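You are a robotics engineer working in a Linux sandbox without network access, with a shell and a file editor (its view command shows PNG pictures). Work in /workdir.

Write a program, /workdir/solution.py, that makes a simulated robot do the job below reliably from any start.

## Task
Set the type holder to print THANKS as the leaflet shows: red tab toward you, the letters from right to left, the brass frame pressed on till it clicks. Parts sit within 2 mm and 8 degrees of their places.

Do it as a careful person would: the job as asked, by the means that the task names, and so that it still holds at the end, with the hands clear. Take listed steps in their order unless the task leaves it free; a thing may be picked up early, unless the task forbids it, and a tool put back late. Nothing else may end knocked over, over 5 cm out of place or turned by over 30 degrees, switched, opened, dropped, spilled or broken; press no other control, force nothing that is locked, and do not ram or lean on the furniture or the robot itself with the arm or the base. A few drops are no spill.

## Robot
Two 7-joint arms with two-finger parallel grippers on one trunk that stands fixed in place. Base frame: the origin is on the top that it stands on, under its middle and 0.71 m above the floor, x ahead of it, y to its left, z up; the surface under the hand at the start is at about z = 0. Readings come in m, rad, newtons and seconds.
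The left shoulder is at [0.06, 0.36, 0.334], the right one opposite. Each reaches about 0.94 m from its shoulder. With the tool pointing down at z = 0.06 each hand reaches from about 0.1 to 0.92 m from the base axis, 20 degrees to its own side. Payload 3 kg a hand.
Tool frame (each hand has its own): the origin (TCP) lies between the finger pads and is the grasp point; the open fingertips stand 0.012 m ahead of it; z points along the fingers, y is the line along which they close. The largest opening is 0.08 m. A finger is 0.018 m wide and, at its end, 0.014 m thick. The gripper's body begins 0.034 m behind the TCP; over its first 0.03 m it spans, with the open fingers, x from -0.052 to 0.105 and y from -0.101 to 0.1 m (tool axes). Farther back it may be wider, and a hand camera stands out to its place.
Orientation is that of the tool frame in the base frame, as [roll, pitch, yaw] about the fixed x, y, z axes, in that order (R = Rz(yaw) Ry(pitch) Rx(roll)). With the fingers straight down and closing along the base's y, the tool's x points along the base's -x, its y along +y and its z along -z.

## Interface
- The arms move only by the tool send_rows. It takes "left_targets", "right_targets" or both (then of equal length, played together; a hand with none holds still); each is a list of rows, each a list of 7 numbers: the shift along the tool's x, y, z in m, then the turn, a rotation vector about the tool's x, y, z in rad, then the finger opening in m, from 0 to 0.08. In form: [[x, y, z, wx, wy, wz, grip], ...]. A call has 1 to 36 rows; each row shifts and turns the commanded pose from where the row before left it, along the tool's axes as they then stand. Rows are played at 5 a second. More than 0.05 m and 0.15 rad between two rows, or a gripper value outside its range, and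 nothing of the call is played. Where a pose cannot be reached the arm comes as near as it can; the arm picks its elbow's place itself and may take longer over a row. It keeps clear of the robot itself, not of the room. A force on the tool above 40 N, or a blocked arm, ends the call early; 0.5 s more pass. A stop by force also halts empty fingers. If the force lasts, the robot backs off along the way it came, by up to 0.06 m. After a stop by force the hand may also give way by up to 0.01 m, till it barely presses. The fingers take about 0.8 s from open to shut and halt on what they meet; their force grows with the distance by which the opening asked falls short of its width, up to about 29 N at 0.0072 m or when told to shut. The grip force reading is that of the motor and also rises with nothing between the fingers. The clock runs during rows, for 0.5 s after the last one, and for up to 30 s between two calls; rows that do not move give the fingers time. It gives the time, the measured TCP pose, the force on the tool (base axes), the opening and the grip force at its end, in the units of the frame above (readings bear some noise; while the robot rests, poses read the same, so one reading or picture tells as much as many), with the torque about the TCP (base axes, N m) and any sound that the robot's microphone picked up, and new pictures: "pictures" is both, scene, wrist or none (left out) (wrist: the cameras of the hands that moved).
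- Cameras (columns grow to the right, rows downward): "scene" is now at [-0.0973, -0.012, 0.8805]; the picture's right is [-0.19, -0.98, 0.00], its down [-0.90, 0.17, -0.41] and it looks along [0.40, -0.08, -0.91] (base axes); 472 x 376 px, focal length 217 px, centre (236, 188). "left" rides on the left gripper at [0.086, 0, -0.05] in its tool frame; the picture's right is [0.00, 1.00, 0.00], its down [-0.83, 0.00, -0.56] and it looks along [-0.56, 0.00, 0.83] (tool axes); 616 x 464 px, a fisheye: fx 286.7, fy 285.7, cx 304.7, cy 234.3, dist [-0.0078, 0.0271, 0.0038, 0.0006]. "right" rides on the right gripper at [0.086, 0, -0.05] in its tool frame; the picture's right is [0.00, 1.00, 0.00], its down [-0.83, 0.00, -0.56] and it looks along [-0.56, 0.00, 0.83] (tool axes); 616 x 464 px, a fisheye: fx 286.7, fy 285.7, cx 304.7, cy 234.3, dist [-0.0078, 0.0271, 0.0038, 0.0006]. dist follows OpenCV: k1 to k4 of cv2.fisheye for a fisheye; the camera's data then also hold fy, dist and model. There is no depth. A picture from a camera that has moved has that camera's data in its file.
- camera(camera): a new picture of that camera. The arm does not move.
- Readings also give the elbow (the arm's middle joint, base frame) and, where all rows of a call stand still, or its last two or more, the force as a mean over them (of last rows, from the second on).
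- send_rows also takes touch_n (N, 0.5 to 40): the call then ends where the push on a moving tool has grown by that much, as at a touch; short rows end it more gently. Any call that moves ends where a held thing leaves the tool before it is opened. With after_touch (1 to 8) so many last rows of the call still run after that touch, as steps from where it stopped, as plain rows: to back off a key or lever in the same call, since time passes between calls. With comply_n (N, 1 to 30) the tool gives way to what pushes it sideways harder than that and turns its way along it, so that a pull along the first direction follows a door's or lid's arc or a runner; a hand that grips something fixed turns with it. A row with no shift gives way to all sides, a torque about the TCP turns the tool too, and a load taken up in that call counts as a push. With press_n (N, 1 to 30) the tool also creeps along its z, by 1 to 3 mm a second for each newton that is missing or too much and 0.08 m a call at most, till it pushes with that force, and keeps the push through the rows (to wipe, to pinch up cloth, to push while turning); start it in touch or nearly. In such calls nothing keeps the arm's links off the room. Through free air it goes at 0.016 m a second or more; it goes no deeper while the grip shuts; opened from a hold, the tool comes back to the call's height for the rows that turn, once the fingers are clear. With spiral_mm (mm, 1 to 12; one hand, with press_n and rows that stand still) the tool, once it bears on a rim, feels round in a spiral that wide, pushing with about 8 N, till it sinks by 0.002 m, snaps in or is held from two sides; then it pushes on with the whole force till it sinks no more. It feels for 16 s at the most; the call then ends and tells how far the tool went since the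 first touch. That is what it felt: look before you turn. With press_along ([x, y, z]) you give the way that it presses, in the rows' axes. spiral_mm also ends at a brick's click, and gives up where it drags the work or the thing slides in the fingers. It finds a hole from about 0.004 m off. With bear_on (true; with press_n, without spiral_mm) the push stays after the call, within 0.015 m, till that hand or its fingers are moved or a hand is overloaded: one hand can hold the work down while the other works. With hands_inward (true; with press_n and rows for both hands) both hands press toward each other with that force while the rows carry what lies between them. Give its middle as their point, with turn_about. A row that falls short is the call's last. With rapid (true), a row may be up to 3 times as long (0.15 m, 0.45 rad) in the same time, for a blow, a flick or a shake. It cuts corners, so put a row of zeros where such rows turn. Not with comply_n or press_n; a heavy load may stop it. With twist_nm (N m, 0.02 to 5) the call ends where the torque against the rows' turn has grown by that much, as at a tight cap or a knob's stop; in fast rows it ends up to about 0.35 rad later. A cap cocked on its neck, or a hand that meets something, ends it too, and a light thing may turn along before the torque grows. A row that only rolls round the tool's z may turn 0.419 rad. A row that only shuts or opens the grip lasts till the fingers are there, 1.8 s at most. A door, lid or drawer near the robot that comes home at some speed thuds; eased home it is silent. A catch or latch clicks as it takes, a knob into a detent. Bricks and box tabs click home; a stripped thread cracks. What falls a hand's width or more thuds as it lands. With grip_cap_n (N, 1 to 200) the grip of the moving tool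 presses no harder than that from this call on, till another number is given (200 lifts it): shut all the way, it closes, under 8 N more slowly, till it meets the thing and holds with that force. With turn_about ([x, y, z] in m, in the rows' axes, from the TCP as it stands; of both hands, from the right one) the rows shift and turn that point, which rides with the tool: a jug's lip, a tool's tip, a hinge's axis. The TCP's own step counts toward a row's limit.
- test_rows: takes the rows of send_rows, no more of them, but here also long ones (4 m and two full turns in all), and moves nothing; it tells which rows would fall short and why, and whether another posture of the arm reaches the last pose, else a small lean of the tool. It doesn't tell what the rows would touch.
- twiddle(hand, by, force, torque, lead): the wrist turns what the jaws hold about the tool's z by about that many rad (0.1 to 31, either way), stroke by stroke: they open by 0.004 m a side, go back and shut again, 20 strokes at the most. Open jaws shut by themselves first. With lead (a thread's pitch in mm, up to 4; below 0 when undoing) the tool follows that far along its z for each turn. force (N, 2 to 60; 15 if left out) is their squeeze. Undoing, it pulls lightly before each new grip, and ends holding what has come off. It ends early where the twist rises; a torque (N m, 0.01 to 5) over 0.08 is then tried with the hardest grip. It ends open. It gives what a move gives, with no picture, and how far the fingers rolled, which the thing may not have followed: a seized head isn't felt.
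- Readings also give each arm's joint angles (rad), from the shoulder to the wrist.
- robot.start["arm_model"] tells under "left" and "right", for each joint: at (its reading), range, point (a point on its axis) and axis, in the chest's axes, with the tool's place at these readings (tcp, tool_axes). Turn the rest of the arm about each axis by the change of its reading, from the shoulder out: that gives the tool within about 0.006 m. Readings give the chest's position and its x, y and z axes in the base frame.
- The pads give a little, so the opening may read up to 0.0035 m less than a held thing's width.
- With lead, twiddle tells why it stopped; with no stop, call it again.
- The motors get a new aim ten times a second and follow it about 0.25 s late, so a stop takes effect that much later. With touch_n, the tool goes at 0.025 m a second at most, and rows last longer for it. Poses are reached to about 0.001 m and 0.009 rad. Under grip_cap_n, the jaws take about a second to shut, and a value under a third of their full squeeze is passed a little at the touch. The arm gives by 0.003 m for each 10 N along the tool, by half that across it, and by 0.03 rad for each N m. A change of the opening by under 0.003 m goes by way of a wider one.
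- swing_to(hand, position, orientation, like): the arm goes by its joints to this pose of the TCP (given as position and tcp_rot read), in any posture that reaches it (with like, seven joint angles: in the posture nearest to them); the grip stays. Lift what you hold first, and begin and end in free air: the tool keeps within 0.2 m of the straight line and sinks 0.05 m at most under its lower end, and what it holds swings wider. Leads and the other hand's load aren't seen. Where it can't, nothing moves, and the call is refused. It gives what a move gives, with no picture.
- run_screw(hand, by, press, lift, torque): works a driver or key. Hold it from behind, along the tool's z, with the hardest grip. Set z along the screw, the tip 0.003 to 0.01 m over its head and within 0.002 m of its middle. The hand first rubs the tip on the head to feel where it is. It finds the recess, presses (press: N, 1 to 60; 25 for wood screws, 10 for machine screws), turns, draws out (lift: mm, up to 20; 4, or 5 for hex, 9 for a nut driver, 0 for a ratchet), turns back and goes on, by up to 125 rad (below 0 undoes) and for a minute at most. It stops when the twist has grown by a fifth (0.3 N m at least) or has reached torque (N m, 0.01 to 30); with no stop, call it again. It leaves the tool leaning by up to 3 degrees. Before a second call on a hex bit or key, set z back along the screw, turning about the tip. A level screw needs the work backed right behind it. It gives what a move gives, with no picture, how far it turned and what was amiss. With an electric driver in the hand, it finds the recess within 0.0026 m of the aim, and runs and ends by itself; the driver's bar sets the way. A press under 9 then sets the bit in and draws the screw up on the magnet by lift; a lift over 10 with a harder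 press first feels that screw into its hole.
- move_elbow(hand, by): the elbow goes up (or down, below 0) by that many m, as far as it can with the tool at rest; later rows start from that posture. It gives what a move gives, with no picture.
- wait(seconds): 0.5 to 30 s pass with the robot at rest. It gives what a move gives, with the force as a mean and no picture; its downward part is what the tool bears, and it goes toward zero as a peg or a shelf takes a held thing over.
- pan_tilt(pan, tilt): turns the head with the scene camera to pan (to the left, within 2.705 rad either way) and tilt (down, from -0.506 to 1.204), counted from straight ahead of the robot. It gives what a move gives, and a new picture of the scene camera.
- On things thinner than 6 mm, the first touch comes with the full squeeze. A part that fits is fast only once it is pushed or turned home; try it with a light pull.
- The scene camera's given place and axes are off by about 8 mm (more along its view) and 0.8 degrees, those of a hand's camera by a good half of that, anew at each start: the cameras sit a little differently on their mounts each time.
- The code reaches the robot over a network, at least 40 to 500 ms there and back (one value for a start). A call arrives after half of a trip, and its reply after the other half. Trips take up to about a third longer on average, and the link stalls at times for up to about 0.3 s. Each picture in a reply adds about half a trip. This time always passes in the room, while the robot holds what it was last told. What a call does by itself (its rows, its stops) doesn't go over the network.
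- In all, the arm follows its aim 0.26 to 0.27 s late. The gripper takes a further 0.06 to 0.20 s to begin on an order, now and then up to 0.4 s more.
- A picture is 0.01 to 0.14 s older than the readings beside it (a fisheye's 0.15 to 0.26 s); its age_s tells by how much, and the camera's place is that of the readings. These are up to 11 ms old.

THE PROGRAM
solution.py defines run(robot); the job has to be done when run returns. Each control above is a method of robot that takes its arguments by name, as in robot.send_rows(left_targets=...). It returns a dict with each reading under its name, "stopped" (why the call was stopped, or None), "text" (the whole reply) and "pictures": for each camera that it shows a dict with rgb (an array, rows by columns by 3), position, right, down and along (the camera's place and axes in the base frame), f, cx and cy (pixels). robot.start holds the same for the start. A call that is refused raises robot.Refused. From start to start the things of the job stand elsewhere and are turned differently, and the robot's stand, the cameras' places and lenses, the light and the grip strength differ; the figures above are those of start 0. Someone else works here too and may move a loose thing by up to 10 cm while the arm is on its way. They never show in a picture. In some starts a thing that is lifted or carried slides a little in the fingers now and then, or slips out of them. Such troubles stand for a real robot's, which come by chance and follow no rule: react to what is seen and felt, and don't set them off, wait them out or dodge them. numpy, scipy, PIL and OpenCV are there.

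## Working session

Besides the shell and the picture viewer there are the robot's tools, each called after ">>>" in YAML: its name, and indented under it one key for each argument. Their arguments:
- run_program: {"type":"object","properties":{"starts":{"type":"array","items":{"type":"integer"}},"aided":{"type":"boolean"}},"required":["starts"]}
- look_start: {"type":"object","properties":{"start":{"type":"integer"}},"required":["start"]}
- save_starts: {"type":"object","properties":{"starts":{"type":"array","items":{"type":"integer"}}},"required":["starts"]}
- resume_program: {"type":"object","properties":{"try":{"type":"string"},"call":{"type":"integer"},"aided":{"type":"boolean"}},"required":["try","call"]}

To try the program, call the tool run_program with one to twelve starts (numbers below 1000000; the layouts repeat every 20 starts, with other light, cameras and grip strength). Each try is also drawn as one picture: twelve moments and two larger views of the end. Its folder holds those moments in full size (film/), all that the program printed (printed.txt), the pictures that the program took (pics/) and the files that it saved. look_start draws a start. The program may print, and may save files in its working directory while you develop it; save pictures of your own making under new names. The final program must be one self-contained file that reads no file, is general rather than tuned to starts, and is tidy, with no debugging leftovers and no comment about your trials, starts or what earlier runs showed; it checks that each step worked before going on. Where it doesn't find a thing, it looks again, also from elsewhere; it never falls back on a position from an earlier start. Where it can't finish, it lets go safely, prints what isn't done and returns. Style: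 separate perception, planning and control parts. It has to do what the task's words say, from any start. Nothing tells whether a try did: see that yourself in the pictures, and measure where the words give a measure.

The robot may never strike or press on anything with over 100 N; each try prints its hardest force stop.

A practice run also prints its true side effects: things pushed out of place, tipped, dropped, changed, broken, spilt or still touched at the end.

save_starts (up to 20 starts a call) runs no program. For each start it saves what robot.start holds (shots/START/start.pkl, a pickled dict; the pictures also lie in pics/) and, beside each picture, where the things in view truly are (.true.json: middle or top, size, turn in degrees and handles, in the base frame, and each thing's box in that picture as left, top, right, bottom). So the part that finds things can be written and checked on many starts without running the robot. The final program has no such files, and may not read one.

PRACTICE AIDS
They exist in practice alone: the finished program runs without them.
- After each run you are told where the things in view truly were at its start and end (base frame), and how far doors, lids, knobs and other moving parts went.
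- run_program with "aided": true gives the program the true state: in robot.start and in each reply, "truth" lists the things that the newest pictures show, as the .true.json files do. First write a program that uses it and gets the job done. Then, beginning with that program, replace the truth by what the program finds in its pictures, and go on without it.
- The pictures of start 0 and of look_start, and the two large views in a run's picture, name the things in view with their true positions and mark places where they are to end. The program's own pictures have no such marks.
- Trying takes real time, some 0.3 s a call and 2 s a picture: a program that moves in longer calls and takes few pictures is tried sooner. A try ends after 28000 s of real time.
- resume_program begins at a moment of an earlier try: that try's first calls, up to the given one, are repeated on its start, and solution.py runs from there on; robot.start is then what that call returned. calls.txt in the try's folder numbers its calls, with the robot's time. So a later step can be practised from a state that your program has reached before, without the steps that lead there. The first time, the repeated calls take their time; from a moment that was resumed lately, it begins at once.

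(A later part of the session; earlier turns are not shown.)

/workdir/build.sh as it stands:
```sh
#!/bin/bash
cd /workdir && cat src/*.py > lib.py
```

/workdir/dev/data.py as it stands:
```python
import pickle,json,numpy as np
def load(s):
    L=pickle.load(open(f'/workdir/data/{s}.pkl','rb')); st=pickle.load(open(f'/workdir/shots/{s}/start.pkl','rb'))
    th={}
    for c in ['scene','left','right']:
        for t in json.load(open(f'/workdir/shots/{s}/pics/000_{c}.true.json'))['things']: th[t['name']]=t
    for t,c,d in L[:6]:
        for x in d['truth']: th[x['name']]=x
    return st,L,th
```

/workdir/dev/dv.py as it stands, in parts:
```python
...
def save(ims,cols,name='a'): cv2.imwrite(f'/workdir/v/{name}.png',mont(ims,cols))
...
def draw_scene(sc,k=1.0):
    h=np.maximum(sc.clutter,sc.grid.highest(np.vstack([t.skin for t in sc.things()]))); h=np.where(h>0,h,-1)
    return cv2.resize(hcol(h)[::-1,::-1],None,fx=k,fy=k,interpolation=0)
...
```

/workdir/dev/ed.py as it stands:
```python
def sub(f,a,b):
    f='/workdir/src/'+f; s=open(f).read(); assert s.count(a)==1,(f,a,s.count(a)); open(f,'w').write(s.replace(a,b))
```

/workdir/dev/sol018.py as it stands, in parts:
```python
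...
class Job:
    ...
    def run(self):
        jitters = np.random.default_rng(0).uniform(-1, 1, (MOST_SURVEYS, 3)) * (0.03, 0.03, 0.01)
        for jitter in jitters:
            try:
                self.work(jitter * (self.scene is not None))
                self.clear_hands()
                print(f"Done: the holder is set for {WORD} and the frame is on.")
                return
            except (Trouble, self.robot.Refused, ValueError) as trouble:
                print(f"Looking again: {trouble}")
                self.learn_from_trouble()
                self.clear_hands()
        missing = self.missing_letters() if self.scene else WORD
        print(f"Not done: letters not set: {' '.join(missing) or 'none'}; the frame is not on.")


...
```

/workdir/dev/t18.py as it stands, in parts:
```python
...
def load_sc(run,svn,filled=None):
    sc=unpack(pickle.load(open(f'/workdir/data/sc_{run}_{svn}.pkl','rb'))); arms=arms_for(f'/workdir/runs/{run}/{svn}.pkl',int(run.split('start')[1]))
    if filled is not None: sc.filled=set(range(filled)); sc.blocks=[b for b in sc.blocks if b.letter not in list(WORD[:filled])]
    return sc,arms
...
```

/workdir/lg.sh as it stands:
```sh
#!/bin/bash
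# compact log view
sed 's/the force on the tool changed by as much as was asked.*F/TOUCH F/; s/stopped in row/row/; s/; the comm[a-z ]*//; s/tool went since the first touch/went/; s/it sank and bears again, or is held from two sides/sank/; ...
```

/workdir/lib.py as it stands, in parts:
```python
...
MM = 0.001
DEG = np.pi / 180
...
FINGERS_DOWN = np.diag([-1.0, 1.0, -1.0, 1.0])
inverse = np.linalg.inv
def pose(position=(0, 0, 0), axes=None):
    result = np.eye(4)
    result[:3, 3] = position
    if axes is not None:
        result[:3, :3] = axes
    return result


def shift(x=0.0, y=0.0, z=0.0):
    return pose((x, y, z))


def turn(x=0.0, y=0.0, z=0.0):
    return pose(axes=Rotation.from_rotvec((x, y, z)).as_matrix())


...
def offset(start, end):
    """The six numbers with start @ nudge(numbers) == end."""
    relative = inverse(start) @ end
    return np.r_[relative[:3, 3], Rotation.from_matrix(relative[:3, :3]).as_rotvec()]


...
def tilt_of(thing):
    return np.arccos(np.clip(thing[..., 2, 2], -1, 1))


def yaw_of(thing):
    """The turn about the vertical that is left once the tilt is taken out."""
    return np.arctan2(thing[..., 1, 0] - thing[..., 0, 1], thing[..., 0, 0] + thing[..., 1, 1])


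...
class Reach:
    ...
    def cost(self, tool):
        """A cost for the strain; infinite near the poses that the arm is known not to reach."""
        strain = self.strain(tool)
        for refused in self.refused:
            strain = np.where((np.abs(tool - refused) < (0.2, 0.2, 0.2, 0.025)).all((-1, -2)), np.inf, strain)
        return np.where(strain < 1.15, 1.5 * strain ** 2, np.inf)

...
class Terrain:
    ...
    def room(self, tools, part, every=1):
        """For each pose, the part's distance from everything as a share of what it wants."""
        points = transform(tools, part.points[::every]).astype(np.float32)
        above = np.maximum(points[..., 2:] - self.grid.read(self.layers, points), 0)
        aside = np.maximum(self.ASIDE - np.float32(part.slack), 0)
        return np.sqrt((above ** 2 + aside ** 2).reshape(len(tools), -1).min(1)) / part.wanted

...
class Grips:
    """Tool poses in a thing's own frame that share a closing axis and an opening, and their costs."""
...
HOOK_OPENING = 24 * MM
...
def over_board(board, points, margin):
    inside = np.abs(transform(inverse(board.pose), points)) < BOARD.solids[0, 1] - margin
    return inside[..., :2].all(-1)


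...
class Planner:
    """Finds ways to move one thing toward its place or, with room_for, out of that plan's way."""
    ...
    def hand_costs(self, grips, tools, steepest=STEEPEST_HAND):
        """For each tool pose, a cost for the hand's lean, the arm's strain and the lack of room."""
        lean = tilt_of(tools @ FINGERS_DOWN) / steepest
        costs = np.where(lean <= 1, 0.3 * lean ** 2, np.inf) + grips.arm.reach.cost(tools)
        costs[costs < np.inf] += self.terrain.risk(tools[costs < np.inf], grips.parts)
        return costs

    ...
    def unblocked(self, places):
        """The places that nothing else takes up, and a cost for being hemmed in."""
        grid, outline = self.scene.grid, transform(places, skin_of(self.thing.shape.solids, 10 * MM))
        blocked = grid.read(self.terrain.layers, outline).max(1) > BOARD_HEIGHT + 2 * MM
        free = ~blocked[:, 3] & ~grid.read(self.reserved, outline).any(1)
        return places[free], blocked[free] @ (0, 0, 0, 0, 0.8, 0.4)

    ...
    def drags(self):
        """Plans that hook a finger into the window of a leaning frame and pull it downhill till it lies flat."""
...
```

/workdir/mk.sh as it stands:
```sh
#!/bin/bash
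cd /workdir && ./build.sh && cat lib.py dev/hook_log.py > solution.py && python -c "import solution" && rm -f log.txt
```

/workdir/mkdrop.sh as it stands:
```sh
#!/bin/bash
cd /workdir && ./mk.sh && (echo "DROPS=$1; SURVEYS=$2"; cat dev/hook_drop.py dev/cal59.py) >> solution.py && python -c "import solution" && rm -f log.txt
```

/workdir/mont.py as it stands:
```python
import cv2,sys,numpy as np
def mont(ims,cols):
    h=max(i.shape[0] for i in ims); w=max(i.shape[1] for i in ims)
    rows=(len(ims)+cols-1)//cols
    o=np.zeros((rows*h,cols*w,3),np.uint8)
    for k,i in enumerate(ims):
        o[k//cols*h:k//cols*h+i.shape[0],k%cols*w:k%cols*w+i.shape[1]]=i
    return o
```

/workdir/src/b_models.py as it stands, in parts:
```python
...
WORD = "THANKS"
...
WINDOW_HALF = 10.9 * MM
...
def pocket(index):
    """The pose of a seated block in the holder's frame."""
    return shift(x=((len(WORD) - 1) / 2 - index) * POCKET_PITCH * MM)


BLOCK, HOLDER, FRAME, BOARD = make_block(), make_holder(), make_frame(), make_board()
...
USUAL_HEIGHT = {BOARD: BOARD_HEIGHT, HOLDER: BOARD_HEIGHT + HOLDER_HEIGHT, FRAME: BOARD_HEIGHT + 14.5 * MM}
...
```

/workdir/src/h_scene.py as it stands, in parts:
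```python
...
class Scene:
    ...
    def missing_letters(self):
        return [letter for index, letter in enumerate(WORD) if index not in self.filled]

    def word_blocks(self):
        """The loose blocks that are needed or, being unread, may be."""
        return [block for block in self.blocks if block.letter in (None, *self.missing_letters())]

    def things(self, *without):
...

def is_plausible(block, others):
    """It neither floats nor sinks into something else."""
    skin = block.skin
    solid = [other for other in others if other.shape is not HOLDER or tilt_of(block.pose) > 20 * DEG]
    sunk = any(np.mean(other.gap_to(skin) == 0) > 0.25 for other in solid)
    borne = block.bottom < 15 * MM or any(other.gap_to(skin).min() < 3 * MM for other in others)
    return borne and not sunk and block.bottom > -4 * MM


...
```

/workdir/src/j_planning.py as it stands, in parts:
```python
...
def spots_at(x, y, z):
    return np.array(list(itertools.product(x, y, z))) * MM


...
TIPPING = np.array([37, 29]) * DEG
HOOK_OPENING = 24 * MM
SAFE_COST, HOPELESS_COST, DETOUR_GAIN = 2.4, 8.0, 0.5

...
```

```bash
cd /workdir && cat src/m_survey.py src/n_job.py; cat dev/hook_log.py dev/hook_drop.py
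```

```text
# =============================================================================
# The job: looking round
# =============================================================================
# Camera places for a survey: ahead of and outward from the board's middle, height, and pitch.
SURVEY_PLACES = [(-0.04, 0.19, 0.31, 22), (0.11, 0.19, 0.31, 20), (0.15, 0.055, 0.32, 18),
                 (0.04, 0.07, 0.31, 28), (-0.07, 0.05, 0.28, 18)]


class Surveyor:
    """Takes the pictures from which the whole scene is read."""

    def __init__(self, arms):
        self.arms = arms
        self.board = None

    def find_board(self):
        """Look from high up, from one place after another, till the board is seen."""
        for arm, (ahead, aside) in itertools.product(self.arms, [(0.36, 0.05), (0.36, 0.3), (0.55, 0.15)]):
            view = arm.look(tool_pose((ahead, aside * arm.reach.outward, 0.42), pitch=25 * DEG))
            found = colour_guesses(BOARD, [view], Grid(view.eye, 0.5, 5 * MM))
            arm.park()
            if found:
                return Thing(BOARD, found[0])
        raise Trouble("the board is not to be seen")

    def overview(self, arm, jitter):
        middle, views = self.board.position * (1, 1, 0), []
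        for ahead, aside, height, pitch in SURVEY_PLACES:
            eye = middle + (ahead, aside * arm.reach.outward, height) + jitter
            tool = camera_at(arm.lens.mount, eye, 0, pitch * DEG)
            if not views:
                arm.move(placed(tool, [*tool[:2, 3], TRAVEL_HEIGHT]))
            views.append(arm.look(tool))
        return views

    def calibrate(self, arm, views):
        """Add views of the holder from other sides and correct the camera's mount by them."""
        found = colour_guesses(HOLDER, views, Grid(self.board.position, 0.3, 3 * MM))
        if not found:
            raise Trouble("the holder is not to be seen")
        holder = Thing(HOLDER, found[0])
        for yaws in ((20, 40), (80, 100), (140, 160)):
            poses = [aimed_at(arm.lens.mount, holder.position, -arm.reach.outward * yaw * DEG, pitch * DEG, 0.22)
                     for yaw in yaws for pitch in (15, 25, 35, 45)]
            tool = min(poses, key=arm.reach.strain)
            if arm.can_follow([tool]):
                views.append(arm.look(tool))
        if not calibrate(arm.lens, holder, views):
            raise Trouble(f"the {arm.side} camera's views of the holder do not agree")

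    def survey(self, jitter, before):
        for arm in self.arms:
            arm.park()
            arm.lens = arm.lens or arm.look().lens
        self.board = self.board or self.find_board()
        views = []
        for arm in self.arms:
            own = self.overview(arm, jitter)
            if not arm.lens.calibrated:
                self.calibrate(arm, own)
            arm.park()
            views += own
        guesses = colour_guesses(BOARD, views, Grid(self.board.position, 0.3, 4 * MM), 2)
        score, self.board = find_large(BOARD, guesses, views)
        if score < LEAST_LARGE_SCORE:
            self.board = None
            raise Trouble("the board is not to be seen")
        near, far = 0.09, self.board.position[0] + 0.38
        grid = Grid(((near + far) / 2, self.board.position[1]), ((far - near) / 2, 0.37), 1.5 * MM)
        return read_scene(views, grid, self.board, before)


# =============================================================================
# The job: step by step
# =============================================================================
MOST_SURVEYS, MOST_STEPS_PER_PART, MOST_REACH_TESTS = 14, 10, 12


def is_at(thing, places):
    return any(np.linalg.norm(thing.position - place) < 6 * MM for place in places)


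class Job:
    def __init__(self, robot):
        self.robot = robot
        self.arms = [Arm(robot, side) for side in ("right", "left")]
        self.surveyor = Surveyor(self.arms)
        self.scene = self.mover = None
        self.looked_at, self.troubled_at = [], []
        self.steps = 0

    def make_way_for(self, arm):
        for other in self.arms:
            if other is not arm:
                other.park()
        arm.unwind()

    def forget_refusals(self):
        for arm in self.arms:
            arm.reach.refused = []

    def advance(self, thing, room_for=None):
        """Take the thing one stage further, or out of another plan's way; whether that could be tried.

        The longer a part takes, the more risk is accepted.
        """
        for _ in range(MOST_REACH_TESTS):
            planner = Planner(self.scene, self.arms, thing, room_for=room_for)
            plans = planner.plans(SAFE_COST + 0.25 * self.steps)
            if not plans:
                break
            plan = plans[0]
            self.make_way_for(plan.arm)
            mover = Mover(self.scene, planner.terrain, plan)
            if mover.can_reach(plan.take, plan.leave):
                self.mover = mover
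                mover.carry_out()
                return True
            plan.arm.reach.refused.append(plan.leave if mover.can_reach(plan.take) else plan.take)
        return False

    def clear_way_for(self, thing):
        """Set aside a part of the stamp that keeps the thing from being moved; whether there was one."""
        movable = [other for other in (*self.scene.word_blocks(), self.scene.frame) if other is not thing]
        plans = Planner(self.scene, self.arms, thing, ignored=movable).plans()[:100]
        blockers = [[other for other in movable if other.gap_to(space).min() < 12 * MM]
                    for space in (plan.space for plan in plans)]
        blocked = [(plan, others) for plan, others in zip(plans, blockers) if others]
        plan, others = min(blocked, key=lambda pair: len(pair[1]), default=(None, []))
        return any(self.advance(other, plan) for other in others)

    def read_next_letter(self):
        """Look closely at a block whose letter is unread or seen twice; whether there was one."""
        scene = self.scene
        letters = [block.letter for block in scene.blocks + scene.seated]
        for block in scene.blocks:
            if (block.letter and letters.count(block.letter) == 1) or is_at(block, self.looked_at):
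                continue
            self.looked_at.append(block.position)
            for arm, tool in letter_views(scene, self.arms, block)[:3]:
                self.make_way_for(arm)
                route = Terrain(scene).route(arm.reach, arm.aim, tool, FULL_OPENING)
                if arm.can_follow(route):
                    arm.opening = FULL_OPENING
                    view, others = arm.look(*route), scene.near(block)
                    with contextlib.suppress(Trouble):
                        scene.replace(block, reread(find_again(block, view, others), view, others))
                    return True
        return False

    def step(self):
        """One move of the job, in its order: the holder, the letters, the frame."""
        scene, missing = self.scene, self.scene.missing_letters()
        if not holder_is_ready(scene):
            things = [scene.holder]
        elif missing:
            things = [block for block in scene.blocks if block.letter == missing[0]]
            if not things and self.read_next_letter():
                return
            things = things or [block for block in scene.blocks if not block.letter]
        else:
            things = [scene.frame]
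        if not things:
            raise Trouble(f"the {missing[0]} is not to be seen")
        if not (any(map(self.advance, things)) or any(map(self.clear_way_for, things))):
            self.forget_refusals()
            raise Trouble(f"there is no way to take the {things[0].shape.name}")
        self.steps += 1

    def is_done(self):
        return not self.scene.missing_letters() and frame_is_on(self.scene.frame, self.scene.holder)

    def drop_ghosts(self):
        """Forget an unread block that is one too many and could not be found or gripped before."""
        for block in self.scene.word_blocks():
            surplus = len(self.scene.word_blocks()) > len(self.scene.missing_letters())
            if surplus and not block.letter and is_at(block, self.troubled_at):
                self.scene.blocks.remove(block)

    def learn_from_trouble(self):
        mover = self.mover
        if mover:
            self.troubled_at.append(mover.thing.position)
            if mover.trying is not None or mover.is_holding:
                mover.arm.reach.refused.append(mover.plan.leave if mover.trying is None else mover.trying)

    def work(self, jitter):
        self.scene = self.surveyor.survey(jitter, self.scene)
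        self.looked_at, self.steps = [], 0
        self.drop_ghosts()
        while not self.is_done():
            if self.steps == MOST_STEPS_PER_PART:
                raise Trouble("the job is making no headway")
            filled = len(self.scene.filled)
            self.step()
            if len(self.scene.filled) > filled:
                self.steps = 0
                self.forget_refusals()

    def clear_hands(self):
        """Put back what is held and park both hands, as far as that can be done."""
        actions = ([self.mover.put_back] if self.mover else []) + [arm.park for arm in self.arms]
        self.mover = None
        for action in actions:
            with contextlib.suppress(Trouble, self.robot.Refused):
                action()

    def run(self):
        jitters = np.random.default_rng(0).uniform(-1, 1, (MOST_SURVEYS, 3)) * (0.03, 0.03, 0.01)
        jitters[0] = 0
        for jitter in jitters:
            try:
                self.work(jitter)
                self.clear_hands()
                print(f"Done: the holder is set for {WORD} and the frame is on.")
                return
            except (Trouble, self.robot.Refused, ValueError) as trouble:
                print(f"Looking again: {trouble}")
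                self.learn_from_trouble()
                self.clear_hands()
        missing = self.scene.missing_letters() if self.scene else WORD
        print(f"Not done: letters not set: {' '.join(missing) or 'none'}; the frame is not on.")


def run(robot):
    Job(robot).run()


# ---------------- dev hooks ----------------
import pickle, time as _time
_LOG=open('log.txt','w'); _T=[0.0]; _TR={}; _N=[0]; _V=[0]
def L(*a): print(f'[{_N[0]} {_T[0]:.0f}s]',*a,file=_LOG,flush=True)
def _mm(v): return np.round(np.asarray(v)*1e3,1).tolist()
def _d6(a,b): o=offset(a,b); return f'{_mm(o[:3])} {np.round(o[3:]/DEG,1).tolist()}'
class _Counting:
    def __init__(s,r): s._r=r; s.start=r.start; s.Refused=r.Refused
    def __getattr__(s,n):
        f=getattr(s._r,n)
        def g(**k):
            _N[0]+=1; r=f(**k)
            if n=='test_rows':
                if 'fall short' in r['text']: L('  test:',r['text'][:170])
                return r
            _T[0]=r.get('time_s',_T[0])
            for t in r.get('truth') or []: _TR[t['name']]=t
            extra=[l for l in r['text'].split('\n') if l.startswith(('stopped','heard','the right tool','the left tool')) or 'out of reach' in l]
            if extra or n!='send_rows': L('  >>',n,' | '.join(e[:125] for e in extra),'F',[r[h+'_contact_force'] for h in ('left','right') if h+'_targets' in k])
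            return r
        return g
def _pv(v): return (v.rgb.astype('u1'),v.tool,v.gap,dict(vars(v.lens)))
def _pt(t): return (t.shape.name,t.pose,t.letter)
def _dump(kind,view,**k):
    _V[0]+=1; pickle.dump(dict(view=_pv(view),**k),open(f'v{_V[0]:03d}_{kind}.pkl','wb')); return _V[0]
def _truth(t):
    c=transform(t.pose,{BLOCK:[0,0,.002],HOLDER:[0,0,-.011],FRAME:[0,0,-.007]}[t.shape])
    o=[x for x in _TR.values() if t.shape.name in x['name']]
    if not o: return ''
    x=min(o,key=lambda x:np.linalg.norm(c-x['centre'])); return f"truth {x['name'][:8]} {_mm(c-x['centre'])} tilt {x.get('tilt')}"
_rs=read_scene; _S=[0]
def read_scene(views,grid,board,before):
    ls=list(dict.fromkeys(v.lens for v in views)); _S[0]+=1
    pickle.dump(dict(views=[(ls.index(v.lens),v.rgb.astype('u1'),v.tool,v.gap) for v in views],lens=[vars(l) for l in ls],board=board.pose,truth=dict(_TR)),open('sv.pkl' if _S[0]==1 else f'sv{_S[0]}.pkl','wb'))
    sc=_rs(views,grid,board,before)
    L('SCENE filled',sc.filled,'holder',_mm(sc.holder.position),round(yaw_of(sc.holder.pose)/DEG,1),'frame',_mm(sc.frame.position),'t%.0f'%(tilt_of(sc.frame.pose)/DEG),' '.join(f'{b.letter}@{b.position[0]*1e3:.0f},{b.position[1]*1e3:.0f},{b.position[2]*1e3:.0f}t{tilt_of(b.pose)/DEG:.0f}' for b in sc.blocks))
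    return sc
_fa=find_again
def find_again(thing,view,others,*a,**k):
    n=_dump('again',view,thing=_pt(thing),others=[_pt(o) for o in others],a=a,k=k)
    try: r=_fa(thing,view,others,*a,**k)
    except Trouble: L(f'  v{n} again',thing.shape.name,'FAILED',_truth(thing)); raise
    L(f'  v{n} again',thing.shape.name,'%.2f'%score_of(r,view,others),_d6(thing.pose,r.pose),_truth(r)); return r
_fh=find_held
def find_held(held,view):
    n=_dump('held',view,thing=_pt(held))
    r=_fh(held,view); w=r.at(view.tool@r.pose)
    L(f'  v{n} held','%.2f'%agreement(w,[view]),_d6(np.eye(4),r.pose@inverse(held.pose)),'gap %.1f'%(view.gap*1e3),_truth(w)); return r
_co=Mover.carry_out
def _carry(s):
    p=s.plan; t=p.thing.pose@p.hold; g=p.goal@p.hold; pit=lambda t: np.degrees(np.arcsin(t[2,0]))
    L(f"PLAN {p.thing.shape.name} {p.thing.letter} tilt{tilt_of(p.thing.pose)/DEG:.0f} {p.arm.side} c{p.cost:.1f} w{p.grips.width*1e3:.0f}/{p.grips.opening*1e3:.0f} y{p.arm.reach.yaw(t)/DEG:.0f}p{pit(t):.0f}>y{p.arm.reach.yaw(g)/DEG:.0f}p{pit(g):.0f}",'SEAT' if not p.stages_left else f"lean{np.linalg.norm(offset(p.rest,p.goal)[3:])/DEG:.0f} rest{tilt_of(p.rest)/DEG:.0f} at {_mm(p.rest[:2,3])} later {p.later:.1f}")
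    pickle.dump(dict(grid=s.scene.grid.__dict__,clutter=s.scene.clutter.astype('f2'),board=s.scene.board.pose,holder=s.scene.holder.pose,frame=s.scene.frame.pose,blocks=[(b.pose,b.letter) for b in s.scene.blocks],filled=s.scene.filled,take=t,leave=g),open(f'p{_N[0]:03d}.pkl','wb'))
    _co(s)
Mover.carry_out=_carry
_pi=Mover.press_in
def _press(s,tool,*a):
    r=_pi(s,tool,*a); L('  pressed',_mm(s.arm.tool[:3,3]-tool[:3,3]),r); return r
Mover.press_in=_press
_pb=pocket_block
def pocket_block(holder,index,views,others):
    r=_pb(holder,index,views,others)
    if len(views)==1: L('  pocket',index,r and (r.letter,round(seat_error(r,holder.pose@pocket(index),True)*1e3,1)))
    return r
_fo=frame_is_on
def frame_is_on(f,h):
    r=_fo(f,h)
    if distance(f.pose,h.pose)<.02: L('  frame_is_on',r,_d6(h.pose@FRAME_SEAT,f.pose))
    return r
_ti=Trouble.__init__
def _tinit(s,*a): _ti(s,*a); L('TROUBLE',*a)
Trouble.__init__=_tinit
_run=run
def run(robot):
    t0=_time.time(); _run(_Counting(robot)); L('END real %.0f s'%(_time.time()-t0))
_lt=Job.learn_from_trouble
def _learn(s):
    import sys,traceback
    if not isinstance(sys.exc_info()[1],Trouble): L('TROUBLE EXC',traceback.format_exc())
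    _lt(s)
Job.learn_from_trouble=_learn
_rr=reread
def reread(t,v,o):
    r=_rr(t,v,o)
    if r.letter!=t.letter: L('  READ',t.letter,'->',r.letter)
    return r

_DROPS=list(DROPS)
_pi2=Mover.press_in
def _drop(s,tool,*a):
    if s.thing.shape is FRAME and _DROPS:
        f,dy=_DROPS.pop(0); arm=s.arm
        over=raised(tool,arm.aim[2,3]-tool[2,3])
        arm.move(placed(arm.aim,(1-f)*arm.aim[:3,3]+f*over[:3,3]+(0,dy,0)),step=0.02)
        arm.grip(0.08); arm.move(raised(arm.aim,0.03)); arm.grip(0.045); L('DROPPED',f,dy); s.check_grip()
    return _pi2(s,tool,*a)
Mover.press_in=_drop
MOST_SURVEYS=SURVEYS
```

```bash
cd /workdir && cat dev/t18.py | head -40; cat dev/t19.py; cat dev/dv.py; cat dev/ed.py; ls data | tail -20; ls runs | tail -12
```

```text
from dv import *
from t7 import show
from t12 import arms_for
def load_sc(run,svn,filled=None):
    sc=unpack(pickle.load(open(f'/workdir/data/sc_{run}_{svn}.pkl','rb'))); arms=arms_for(f'/workdir/runs/{run}/{svn}.pkl',int(run.split('start')[1]))
    if filled is not None: sc.filled=set(range(filled)); sc.blocks=[b for b in sc.blocks if b.letter not in list(WORD[:filled])]
    return sc,arms
def near(sc,x,y): return min(sc.blocks,key=lambda b:np.hypot(b.position[0]-x/1e3,b.position[1]-y/1e3))
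def later(pl,p,seats):
    l=pl.to_seats(seats,p.rest) if tilt_of(p.rest)<DEG else pl.block_onto_board(p.rest,STANDING)
    return '%.1f'%l[0].cost if l else '-'
def report(sc,arms,b):
    pl=Planner(sc,arms,b); seats=seats_for(sc.holder,b); print(' views',len(pl.letter_views()))
    for askew in (0,1):
        for n,lie in enumerate([STANDING]+LYING):
            t0=time.time(); P=pl.block_onto_board(b.pose,lie,askew)
            if P: print('  ',askew,n,len(P),[show(p)+' '+str((p.rest[:2,3]*1e3).round())+' then '+later(pl,p,seats) for p in P[:10:5]],'t%.1f'%(time.time()-t0))
if __name__=='__main__':
    ims=[]
    for run,svn,f,x,y,l in (('026_start44','sv',2,458,2,None),('026_start41','sv3',None,186,96,'K'),('026_start41','sv',3,459,97,None)):
        sc,arms=load_sc(run,svn,f); b=near(sc,x,y); print(run,svn); report(sc,arms,b); ims.append(draw_scene(sc,1.2))
    save([cv2.resize(i,ims[0].shape[1::-1]) for i in ims],3)
from dv import *
from t7 import show
from t18 import load_sc, near
def rep(sc,arms,b,**k):
    t0=time.time(); pl=Planner(sc,arms,b); P=pl.plans(**k)
    print('  ',b.letter,(b.position[:2]*1e3).round(),'tilt %.0f'%(tilt_of(b.pose)/DEG),len(P),P and (show(P[0]),(P[0].rest[:2,3]*1e3).round(),'later %.1f'%P[0].later),'t%.1f'%(time.time()-t0),flush=True)
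    return P[0] if P else None
def chain(sc,arms,b,letter):
    for k in range(5):
        p=rep(sc,arms,b)
        if not p or p.stages_left==0: return p
        n=b.at(p.rest); n.letter=letter; sc.replace(b,n); b=n
if __name__=='__main__':
    for run,svn,f,x,y,l in (('026_start44','sv',2,458,2,'A'),('026_start41','sv3',None,186,96,'K'),('026_start41','sv',3,459,97,'N')):
        sc,arms=load_sc(run,svn,f); b=near(sc,x,y); print(run,svn); chain(sc,arms,b,l)
import sys; sys.path[:0]=['/workdir','/workdir/dev']
from lib import *
import lib, pickle, time
from data import load
from mont import mont
np.set_printoptions(precision=3,suppress=True,linewidth=200)
def toolof(d,h): return pose(d[h+'_position'],Rotation.from_euler('xyz',d[h+'_tcp_rot']).as_matrix())
def views_of(L):
    t,h,d=L[0]; lens=Lens(d['pictures'][h],toolof(d,h))
    V=[View(lens,d['pictures'][h]['rgb'],toolof(d,h),d[h+'_finger_gap']) for t,h,d in L]
    for v,l in zip(V,L): v.tag=l[0]
    return lens,V
def crop(view,things,centre=None,half=60,k=4,others=()):
    c=view.project(np.array(centre if centre is not None else things[0].position)); 
    M=np.array([[k,0,k*(half-c[0])],[0,k,k*(half-c[1])]])
    im=cv2.convertScaleAbs(cv2.warpAffine(view.rgb[...,::-1],M,(2*half*k,2*half*k),flags=cv2.INTER_CUBIC),alpha=1.4)
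    for t in things:
        e=visible_edges(t,view,others)
        for u in view.project(transform(t.pose,e.points)): cv2.circle(im,tuple((M@np.r_[u,1]*16).astype(int)),16,(255,255,0),-1,cv2.LINE_AA,4)
    return im
def save(ims,cols,name='a'): cv2.imwrite(f'/workdir/v/{name}.png',mont(ims,cols))
def calibrated(s):
    st,L,th=load(s); lens,V=views_of(L); lens.mount,H,F,B=pickle.load(open(f'/workdir/data/cal{s}.pkl','rb')); lens.calibrated=True
    [v.update() for v in V]
    return V,th,Thing(HOLDER,H),Thing(FRAME,F),Thing(BOARD,B)
def hcol(h):
    u=np.interp(h,[0,.012,.04,.08,.2],[0,70,170,220,255]).astype('u1'); im=cv2.applyColorMap(u,cv2.COLORMAP_TURBO); im[h<-.005]=0; return im
def ortho(V,g,z):
    S=[sample(v.rgb,v.pixels_of(g,z)) for v in V]; W=[sample(v.shown,v.pixels_of(g,z))[...,None] for v in V]
    return cv2.convertScaleAbs((sum(s*w for s,w in zip(S,W))/(sum(W)+1e-3))[...,::-1],alpha=1.3)
import glob,os
def sv(s):
    f=f'/workdir/data/sv{s}.pkl'
    if not os.path.exists(f): os.system(f"cp {sorted(glob.glob(f'/workdir/runs/*_start{s}/sv.pkl'))[-1]} {f}")
    d=pickle.load(open(f,'rb')); lenses=[]
    for l in d['lens']:
        o=Lens.__new__(Lens); o.__dict__.update(l); lenses.append(o)
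    return [View(lenses[k],rgb,tool,gap) for k,rgb,tool,gap in d['views']],Thing(BOARD,d['board']),d['truth']
def pack(sc): return dict(grid=sc.grid,clutter=sc.clutter,board=sc.board.pose,holder=sc.holder.pose,frame=sc.frame.pose,blocks=[(b.pose,b.letter) for b in sc.blocks],filled=sc.filled)
def unpack(d): return Scene(d['grid'],d['clutter'],Thing(BOARD,d['board']),Thing(HOLDER,d['holder']),Thing(FRAME,d['frame']),[Thing(BLOCK,p,l) for p,l in d['blocks']],set(d['filled']))
def scene_of(s): return unpack(pickle.load(open(f'/workdir/data/scene{s}.pkl','rb')))
def draw_scene(sc,k=1.0):
    h=np.maximum(sc.clutter,sc.grid.highest(np.vstack([t.skin for t in sc.things()]))); h=np.where(h>0,h,-1)
    return cv2.resize(hcol(h)[::-1,::-1],None,fx=k,fy=k,interpolation=0)
SH={s.name:s for s in (BLOCK,HOLDER,FRAME,BOARD)}
def ut(t): return Thing(SH[t[0]],t[1],t[2])
def uv(v):
    o=Lens.__new__(Lens); o.__dict__.update(v[3]); return View(o,v[0],v[1],v[2])
def rec(run,n):
    d=pickle.load(open(glob.glob(f'/workdir/runs/{run}/v{n:03d}_*.pkl')[0],'rb')); d['view']=uv(d['view']); d['thing']=ut(d['thing']); d['others']=[ut(o) for o in d.get('others',[])]; return d
def svf(f):
    d=pickle.load(open(f,'rb')); lenses=[]
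    for l in d['lens']:
        o=Lens.__new__(Lens); o.__dict__.update(l); lenses.append(o)
    B=Thing(BOARD,d['board']); near, far = 0.09, B.position[0] + 0.38
    g = Grid(((near + far) / 2, B.position[1]), ((far - near) / 2, 0.37), 1.5 * MM)
    return [View(lenses[k],rgb,tool,gap) for k,rgb,tool,gap in d['views']],g,B,d['truth']
def sub(f,a,b):
    f='/workdir/src/'+f; s=open(f).read(); assert s.count(a)==1,(f,a,s.count(a)); open(f,'w').write(s.replace(a,b))
scene1.pkl
scene13.pkl
scene2.pkl
scene3.pkl
scene4.pkl
scene5.pkl
scene6.pkl
scene7.pkl
scene8.pkl
scene9.pkl
sv1.pkl
sv13.pkl
sv2.pkl
sv3.pkl
sv4.pkl
sv5.pkl
sv6.pkl
sv7.pkl
sv8.pkl
sv9.pkl
026_start49
026_start51
026_start52
026_start53
026_start56
026_start59
027_start59
028_start59
029_start59
030_start59
031_start59
032_start59
```

```bash
cd /workdir/dev && export OMP_NUM_THREADS=1 && cat > t22.py <<'E'
from dv import *
from t18 import load_sc
from t7 import show
ims=[]
for run in ('030_start59','031_start59','032_start59'):
    sc,arms=load_sc(run,'sv2',6)
    print(run,[(b.letter,(b.position*1e3).round(),round(tilt_of(b.pose)/DEG)) for b in sc.blocks],'frame',(sc.frame.position*1e3).round(),yaw_of(sc.frame.pose)/DEG,tilt_of(sc.frame.pose)/DEG,'holder',(sc.holder.position*1e3).round(), 'board',(sc.board.position*1e3).round(),yaw_of(sc.board.pose)/DEG)
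    ims.append(draw_scene(sc,1.0))
    pl=Planner(sc,arms,sc.frame); print(len(pl.drags()))
    sc.blocks=[b for b in sc.blocks if b.letter]
    pl=Planner(sc,arms,sc.frame); print(len(pl.drags()))
save([cv2.resize(i,ims[0].shape[1::-1]) for i in ims],3)
E
python t22.py
```

```text
030_start59 [('E', array([372.,  32.,  24.]), 0), ('L', array([437., -26.,  24.]), 0)] frame [248.  -2.  37.] 91.51017583499993 25.197691835071264 holder [291.  -1.  34.] board [328.   1.  12.] 91.53260304485103
36
36
031_start59 [('E', array([372.,  32.,  24.]), 0), ('L', array([437., -26.,  24.]), 0)] frame [255.   6.  42.] 90.06389621715178 45.40109839631708 holder [291.  -1.  34.] board [328.   1.  12.] 91.50183022423329
36
36
032_start59 [('E', array([372.,  32.,  24.]), 0), ('L', array([437., -26.,  24.]), 0), (None, array([306., -14.,  20.]), 6)] frame [263.  -7.  42.] -83.45977616182405 46.38930596849269 holder [291.  -1.  34.] board [327.   1.  12.] 91.56354329694109
0
0
```

View /workdir/v/a.png

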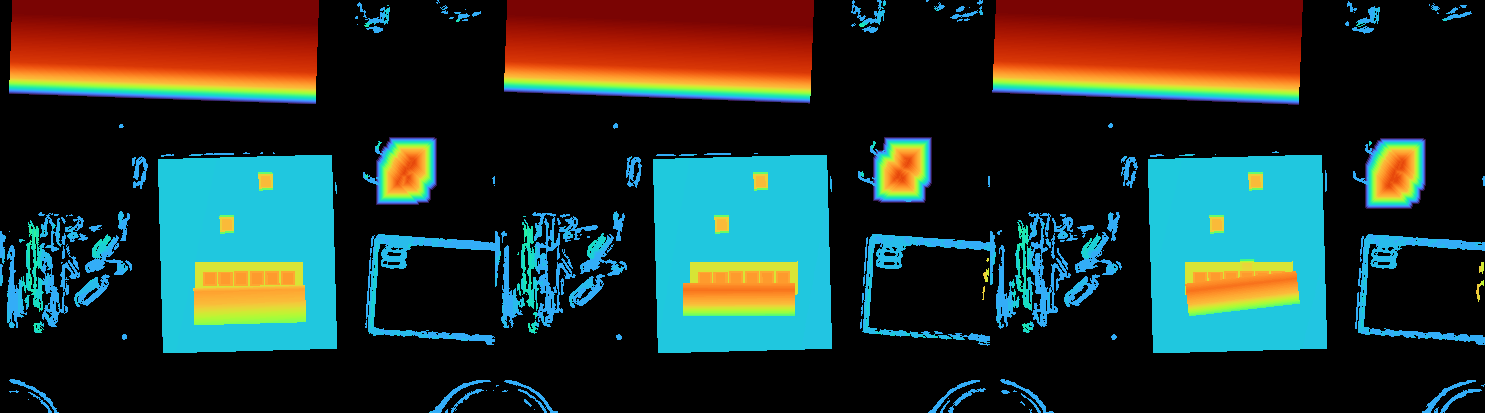

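```bash
cd /workdir/dev && export OMP_NUM_THREADS=1 && cat > t23.py <<'E'
from dv import *
from t18 import load_sc
for run in ('031_start59','032_start59'):
    sc,arms=load_sc(run,'sv2',6)
    sc.blocks=[b for b in sc.blocks if b.letter]
    self=pl=Planner(sc,arms,sc.frame)
    frame = self.thing.pose @ turn(z=np.pi * (self.thing.pose[2, 1] > 0))
    slope = np.arctan2(-frame[2, 1], frame[2, 2]); print('slope',slope/DEG, 'pitch',np.degrees(np.arcsin(frame[2,0])))
    flat = pose([*frame[:2, 3], USUAL_HEIGHT[FRAME]]) @ turn(z=yaw_of(frame))
    rests = np.array([flat @ shift(y=pull * MM) for pull in range(25, 75, 5)])
    rests, costs = self.unblocked(rests[over_board(self.scene.board, rests[:, :3, 3], 10 * MM)])
    print(rests[:,:2,3]*1e3,costs)
    askew=min(slope,30*DEG)
    for arm, along, flip in itertools.product(self.arms, np.array([-20, 0, 20]) * MM, (0, np.pi)):
        hand = shift(along, HOOK_OPENING / 2) @ turn(z=flip) @ FINGERS_DOWN
        take = frame @ turn(x=askew) @ shift(0, 7 * MM, 7 * MM - WINDOW_HALF * np.sin(askew)) @ hand
        leaves = rests @ shift(0, WINDOW_HALF, 6 * MM) @ hand
        grips = Grips(HOOK_OPENING, HOOK_OPENING, take[None], np.abs([along]) / (40 * MM), arm)
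        print(arm.side,along,flip,(take[:3,3]*1e3).round(),arm.reach.cost(take[None]),[self.terrain.room(take[None],p) for p in grips.parts],self.hand_costs(grips,leaves))
E
python t23.py
```

```text
slope 45.400823565258044 pitch 0.17870971151671614
[[219.512   5.723]
 [214.512   5.718]
 [209.512   5.712]
 [204.512   5.706]
 [199.512   5.701]
 [194.512   5.695]] [1.2 0.4 0.4 0.  0.  0. ]
right -0.02 0 [236. -14.  38.] [0.024] [array([0.575], dtype=float32), array([3.438], dtype=float32), array([4.955], dtype=float32)] [0.001 0.005 0.012 0.022 0.036 0.054]
right -0.02 3.141592653589793 [236. -14.  38.] [inf] [array([0.575], dtype=float32), array([3.438], dtype=float32), array([4.955], dtype=float32)] [inf inf inf inf inf inf]
right 0.0 0 [236.   6.  38.] [0.025] [array([0.575], dtype=float32), array([3.444], dtype=float32), array([4.958], dtype=float32)] [0.001 0.005 0.012 0.023 0.036 0.054]
right 0.0 3.141592653589793 [236.   6.  38.] [inf] [array([0.575], dtype=float32), array([3.444], dtype=float32), array([4.958], dtype=float32)] [inf inf inf inf inf inf]
right 0.02 0 [236.  26.  38.] [0.025] [array([0.575], dtype=float32), array([3.45], dtype=float32), array([4.961], dtype=float32)] [0.001 0.005 0.012 0.023 0.037 0.054]
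right 0.02 3.141592653589793 [236.  26.  38.] [inf] [array([0.575], dtype=float32), array([3.45], dtype=float32), array([4.961], dtype=float32)] [inf inf inf inf inf inf]
left -0.02 0 [236. -14.  38.] [inf] [array([0.575], dtype=float32), array([3.438], dtype=float32), array([4.955], dtype=float32)] [inf inf inf inf inf inf]
left -0.02 3.141592653589793 [236. -14.  38.] [0.024] [array([0.575], dtype=float32), array([3.438], dtype=float32), array([4.955], dtype=float32)] [0.001 0.005 0.012 0.022 0.036 0.054]
left 0.0 0 [236.   6.  38.] [inf] [array([0.575], dtype=float32), array([3.444], dtype=float32), array([4.958], dtype=float32)] [inf inf inf inf inf inf]
left 0.0 3.141592653589793 [236.   6.  38.] [0.025] [array([0.575], dtype=float32), array([3.444], dtype=float32), array([4.958], dtype=float32)] [0.001 0.005 0.012 0.023 0.036 0.054]
left 0.02 0 [236.  26.  38.] [inf] [array([0.575], dtype=float32), array([3.45], dtype=float32), array([4.961], dtype=float32)] [inf inf inf inf inf inf]
left 0.02 3.141592653589793 [236.  26.  38.] [0.034] [array([0.575], dtype=float32), array([3.45], dtype=float32), array([4.961], dtype=float32)] [0.028 0.037 0.048 0.06  0.072 0.085]
slope 46.38911858096216 pitch 0.1501345070226694
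[[218.106 -12.365]
 [213.139 -12.935]
 [208.171 -13.504]
 [203.204 -14.074]
 [198.236 -14.643]
 [193.269 -15.213]] [1.2 0.4 0.4 0.  0.  0. ]
right -0.02 0 [247. -29.  38.] [0.069] [array([0.], dtype=float32), array([3.145], dtype=float32), array([4.955], dtype=float32)] [0.081 0.103 0.126 0.15  0.177 0.204]
right -0.02 3.141592653589793 [247. -29.  38.] [inf] [array([0.], dtype=float32), array([3.145], dtype=float32), array([4.955], dtype=float32)] [inf inf inf inf inf inf]
right 0.0 0 [244.  -9.  38.] [0.012] [array([0.], dtype=float32), array([3.15], dtype=float32), array([4.953], dtype=float32)] [0.001 0.006 0.014 0.025 0.04  0.058]
right 0.0 3.141592653589793 [244.  -9.  38.] [inf] [array([0.], dtype=float32), array([3.15], dtype=float32), array([4.953], dtype=float32)] [inf inf inf inf inf inf]
right 0.02 0 [242.  10.  38.] [0.017] [array([0.], dtype=float32), array([3.154], dtype=float32), array([4.955], dtype=float32)] [0.003 0.009 0.019 0.032 0.048 0.067]
right 0.02 3.141592653589793 [242.  10.  38.] [inf] [array([0.], dtype=float32), array([3.154], dtype=float32), array([4.955], dtype=float32)] [inf inf inf inf inf inf]
left -0.02 0 [247. -29.  38.] [inf] [array([0.], dtype=float32), array([3.145], dtype=float32), array([4.955], dtype=float32)] [  inf   inf   inf   inf 1.957 1.89 ]
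left -0.02 3.141592653589793 [247. -29.  38.] [0.009] [array([0.], dtype=float32), array([3.145], dtype=float32), array([4.955], dtype=float32)] [0.    0.004 0.01  0.02  0.033 0.049]
left 0.0 0 [244.  -9.  38.] [inf] [array([0.], dtype=float32), array([3.15], dtype=float32), array([4.953], dtype=float32)] [  inf   inf   inf   inf   inf 1.936]
left 0.0 3.141592653589793 [244.  -9.  38.] [0.012] [array([0.], dtype=float32), array([3.15], dtype=float32), array([4.953], dtype=float32)] [0.001 0.006 0.014 0.025 0.04  0.058]
left 0.02 0 [242.  10.  38.] [inf] [array([0.], dtype=float32), array([3.154], dtype=float32), array([4.955], dtype=float32)] [inf inf inf inf inf inf]
left 0.02 3.141592653589793 [242.  10.  38.] [0.017] [array([0.], dtype=float32), array([3.154], dtype=float32), array([4.955], dtype=float32)] [0.003 0.009 0.019 0.032 0.048 0.067]
```

```bash
cd /workdir/dev && export OMP_NUM_THREADS=1 && cat > e1.py <<'E'
from ed import sub
sub('h_scene.py','''        return [block for block in self.blocks if block.letter in (None, *self.missing_letters())]
''','''        missing = self.missing_letters()
        return [block for block in self.blocks if missing and block.letter in (None, *missing)]
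''')
sub('h_scene.py','''def is_plausible(block, others):
    """It neither floats nor sinks into something else."""
    skin = block.skin
    solid = [other for other in others if other.shape is not HOLDER or tilt_of(block.pose) > 20 * DEG]
''','''def is_over_a_pocket(block, holder):
    misses = [offset(holder.pose @ pocket(index), block.pose)[:2] for index in range(len(WORD))]
    return tilt_of(block.pose) < 20 * DEG and np.linalg.norm(misses, axis=1).min() < 6 * MM


def is_plausible(block, others):
    """It neither floats nor sinks into something else."""
    skin = block.skin
    solid = [other for other in others if not (other.shape is HOLDER and is_over_a_pocket(block, other))]
''')
sub('j_planning.py','''        for arm, along, flip in itertools.product(self.arms, np.array([-20, 0, 20]) * MM, (0, np.pi)):
            hand = shift(along, HOOK_OPENING / 2) @ turn(z=flip) @ FINGERS_DOWN
            take = frame @ turn(x=askew) @ shift(0, 7 * MM, 7 * MM - WINDOW_HALF * np.sin(askew)) @ hand
            leaves = rests @ shift(0, WINDOW_HALF, 6 * MM) @ hand
            hold = inverse(self.thing.pose) @ take
            grips = Grips(HOOK_OPENING, HOOK_OPENING, hold[None], np.abs([along]) / (40 * MM), arm)
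''','''        for arm, flip, (along, _, shallower) in itertools.product(self.arms, (0, np.pi), HOOK_SPOTS):
            hand = shift(along, HOOK_OPENING / 2) @ turn(z=flip) @ FINGERS_DOWN
            height = 7 * MM - WINDOW_HALF * np.sin(askew) + shallower
            take = frame @ turn(x=askew) @ shift(0, 7 * MM, height) @ hand
            leaves = rests @ shift(0, WINDOW_HALF, 6 * MM) @ hand
            hold = inverse(self.thing.pose) @ take
            cost = abs(along) / (40 * MM) + shallower / (4 * MM)
            grips = Grips(HOOK_OPENING, HOOK_OPENING, hold[None], np.array([cost]), arm)
''')
sub('j_planning.py','''HOOK_OPENING = 24 * MM
''','''HOOK_OPENING, HOOK_SPOTS = 24 * MM, spots_at((-20, 0, 20), [0], (0, 2.5))
''')
E
python e1.py && cd .. && ./build.sh && cd dev && python t22.py
```

```text
030_start59 [('E', array([372.,  32.,  24.]), 0), ('L', array([437., -26.,  24.]), 0)] frame [248.  -2.  37.] 91.51017583499993 25.197691835071264 holder [291.  -1.  34.] board [328.   1.  12.] 91.53260304485103
72
72
031_start59 [('E', array([372.,  32.,  24.]), 0), ('L', array([437., -26.,  24.]), 0)] frame [255.   6.  42.] 90.06389621715178 45.40109839631708 holder [291.  -1.  34.] board [328.   1.  12.] 91.50183022423329
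72
72
032_start59 [('E', array([372.,  32.,  24.]), 0), ('L', array([437., -26.,  24.]), 0), (None, array([306., -14.,  20.]), 6)] frame [263.  -7.  42.] -83.45977616182405 46.38930596849269 holder [291.  -1.  34.] board [327.   1.  12.] 91.56354329694109
0
0
```

```bash
cd /workdir && ./mkdrop.sh "[(0.62,0.0)]" 4 && echo ok
```

```text
ok
```

>>> resume_program:
  try: "026_start59"
  call: 200
  aided: true

```text
start 59: the program ran to its end; ended at 653 s after 110 calls; force stops 0; side effects: none; picture: runs/033_start59/film.png
truly, at the start (base frame, m): type holder middle [0.287, 0.001, 0.023], turned -88.0 degrees; letter t block middle [0.273, -0.129, 0.026], turned 149.0 degrees; letter h block middle [0.518, -0.113, 0.014], turned 45.0 degrees; letter a block middle [0.402, -0.14, 0.014], turned -100.0 degrees; letter n block middle [0.27, 0.119, 0.026], turned -147.0 degrees; letter k block middle [0.522, 0.0, 0.014], turned -131.0 degrees; letter s block middle [0.408, 0.117, 0.026], turned -27.0 degrees; brass frame middle [0.216, -0.001, 0.02], turned -88.0 degrees; flask lid middle [0.767, -0.138, 0.147], turned -90.0 degrees; vacuum flask middle [0.767, -0.138, 0.073], turned -90.0 degrees; stamp leaflet middle [0.667, 0.132, 0.133], turned -92.0 degrees; remote control middle [0.729, -0.192, 0.007], turned -99.0 degrees; frosted glass bowl middle [0.743, -0.32, 0.021], turned -90.0 degrees; phone stand middle [0.452, -0.223, 0.037], turned -114.0 degrees; olive gel pen cap middle [0.45, 0.164, 0.004], turned 81.0 degrees; plain twin-tip pen cap middle [0.372, 0.262, 0.004], turned -142.0 degrees
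truly, at the end (base frame, m): type holder middle [0.286, -0.001, 0.023], turned -90.0 degrees; letter t block middle [0.292, -0.059, 0.036], turned -90.0 degrees; letter h block middle [0.292, -0.036, 0.036], turned 90.0 degrees; letter a block middle [0.292, -0.013, 0.036], turned -90.0 degrees; letter n block middle [0.291, 0.011, 0.036], turned 90.0 degrees; letter k block middle [0.291, 0.034, 0.036], turned -89.0 degrees; letter s block middle [0.291, 0.058, 0.036], turned -90.0 degrees; brass frame middle [0.291, -0.001, 0.03], turned -90.0 degrees; pen holder middle [0.477, 0.576, 0.051], turned -83.0 degrees; grey rollerball pen middle [0.334, 0.565, 0.005], turned -92.0 degrees; wooden pen tray middle [0.285, -0.55, 0.012], turned 0.0 degrees; olive gel pen middle [0.333, 0.529, 0.004], turned -94.0 degrees; thick black marker middle [0.332, 0.503, 0.008], turned -97.0 degrees; aqua click pen middle [0.4, 0.506, 0.005], turned -104.0 degrees; black brush pen middle [0.373, 0.484, 0.005], turned -98.0 degrees; long double marker cap middle [0.302, 0.483, 0.006], turned 81.0 degrees
truly, parts that move: right table drawer slides from 0 (shut) to 280 (open) mm: 0 at the start, 0 to 0 on the way, 0 at the end
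Looking again: the frame is not held as it should be
Done: the holder is set for THANKS and the frame is on.
```

```bash
cd /workdir && ./lg.sh 033_start59 220
```

```text
[28 471s] SCENE filled {0,1,2,3,4,5} holder [291.4,-1.3,34.0] -89.6 frame [215.8,-1.9,26.5] t0 E@372,32,24t0 L@437,-26,24t0
[29 471s] PLAN frame None tilt0 left c2.4 w54/59 y-89p-0>y-90p0 SEAT
[31 494s]   v1 again frame 0.91 [-0.5,0,0] [0,0,0] truth brass fr [-0.1,-0.5,-0.5] tilt 0
[39 504s]   v2 held 0.79 [-0.1,0.1,-0.3] [0.1,0,0.3] gap 53.8 truth brass fr [0.1,-0.6,0.8] tilt 0
[39 504s]   v3 again holder 0.87 [-0.1,0.1,0] [0,0,-0.2] truth type hol [5.6,-0.2,0] tilt 0
[43 510s] DROPPED 0.62 0.0
[43 510s] TROUBLE the frame is not held as it should be
[73 568s] SCENE filled {0,1,2,3,4,5} holder [290.8,-1.1,34.0] -89.6 frame [254.0,0.4,42.1] t46 E@372,32,24t0 L@437,-26,24t0
[74 568s] PLAN frame None tilt46 right c0.4 w24/24 y90p-0>y90p-0 lean30 rest0 at [204.0,0.1] later 0.9
[76 593s]   v4 again frame 0.94 [-0.3,0,0] [-0.8,-0.2,0] truth brass fr [0.1,-0.8,0.2] tilt 46
[83 605s]   v5 again frame 0.87 [1.5,-2.1,0] [0,0,0.3] truth brass fr [0.1,-0.4,-0.5] tilt 0
[87 614s] PLAN frame None tilt0 right c1.2 w54/66 y91p-0>y90p0 SEAT
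[89 621s]   v6 again frame 0.85 [0,-0.2,0] [0,0,-0.1] truth brass fr [0.3,-0.4,-0.5] tilt 0
[99 633s]   v7 held 0.76 [0.1,-0.3,-0.5] [0.1,-0.3,0] gap 53.6 truth brass fr [0.1,0.2,0.6] tilt 0
[99 633s]   v8 again holder 0.67 [0.3,1.3,0] [0,0,-0.2] truth type hol [6.1,-0.4,0] tilt 0
[105 642s]   >> the right went: [-0.0005,-0.0002,-0.0008] | heard: snap | row 4 (right hand): sankF [[-0.9,0,-3.2]]
[105 642s]   pressed [-0.6,0.2,0.4] True
[108 646s]   v9 again frame 0.86 [0.6,0.6,0] [0,0,0.2] truth brass fr [0.6,0.1,-0.5] tilt 0
[108 646s]   frame_is_on True [-0.6,-0.6,0] [0,0,-179.8]
[108 646s]   frame_is_on True [-0.6,-0.6,0] [0,0,-179.8]
[110 653s] END real 214 s
```

```bash
cd /workdir && ./mk.sh
```

```text
(no output)
```

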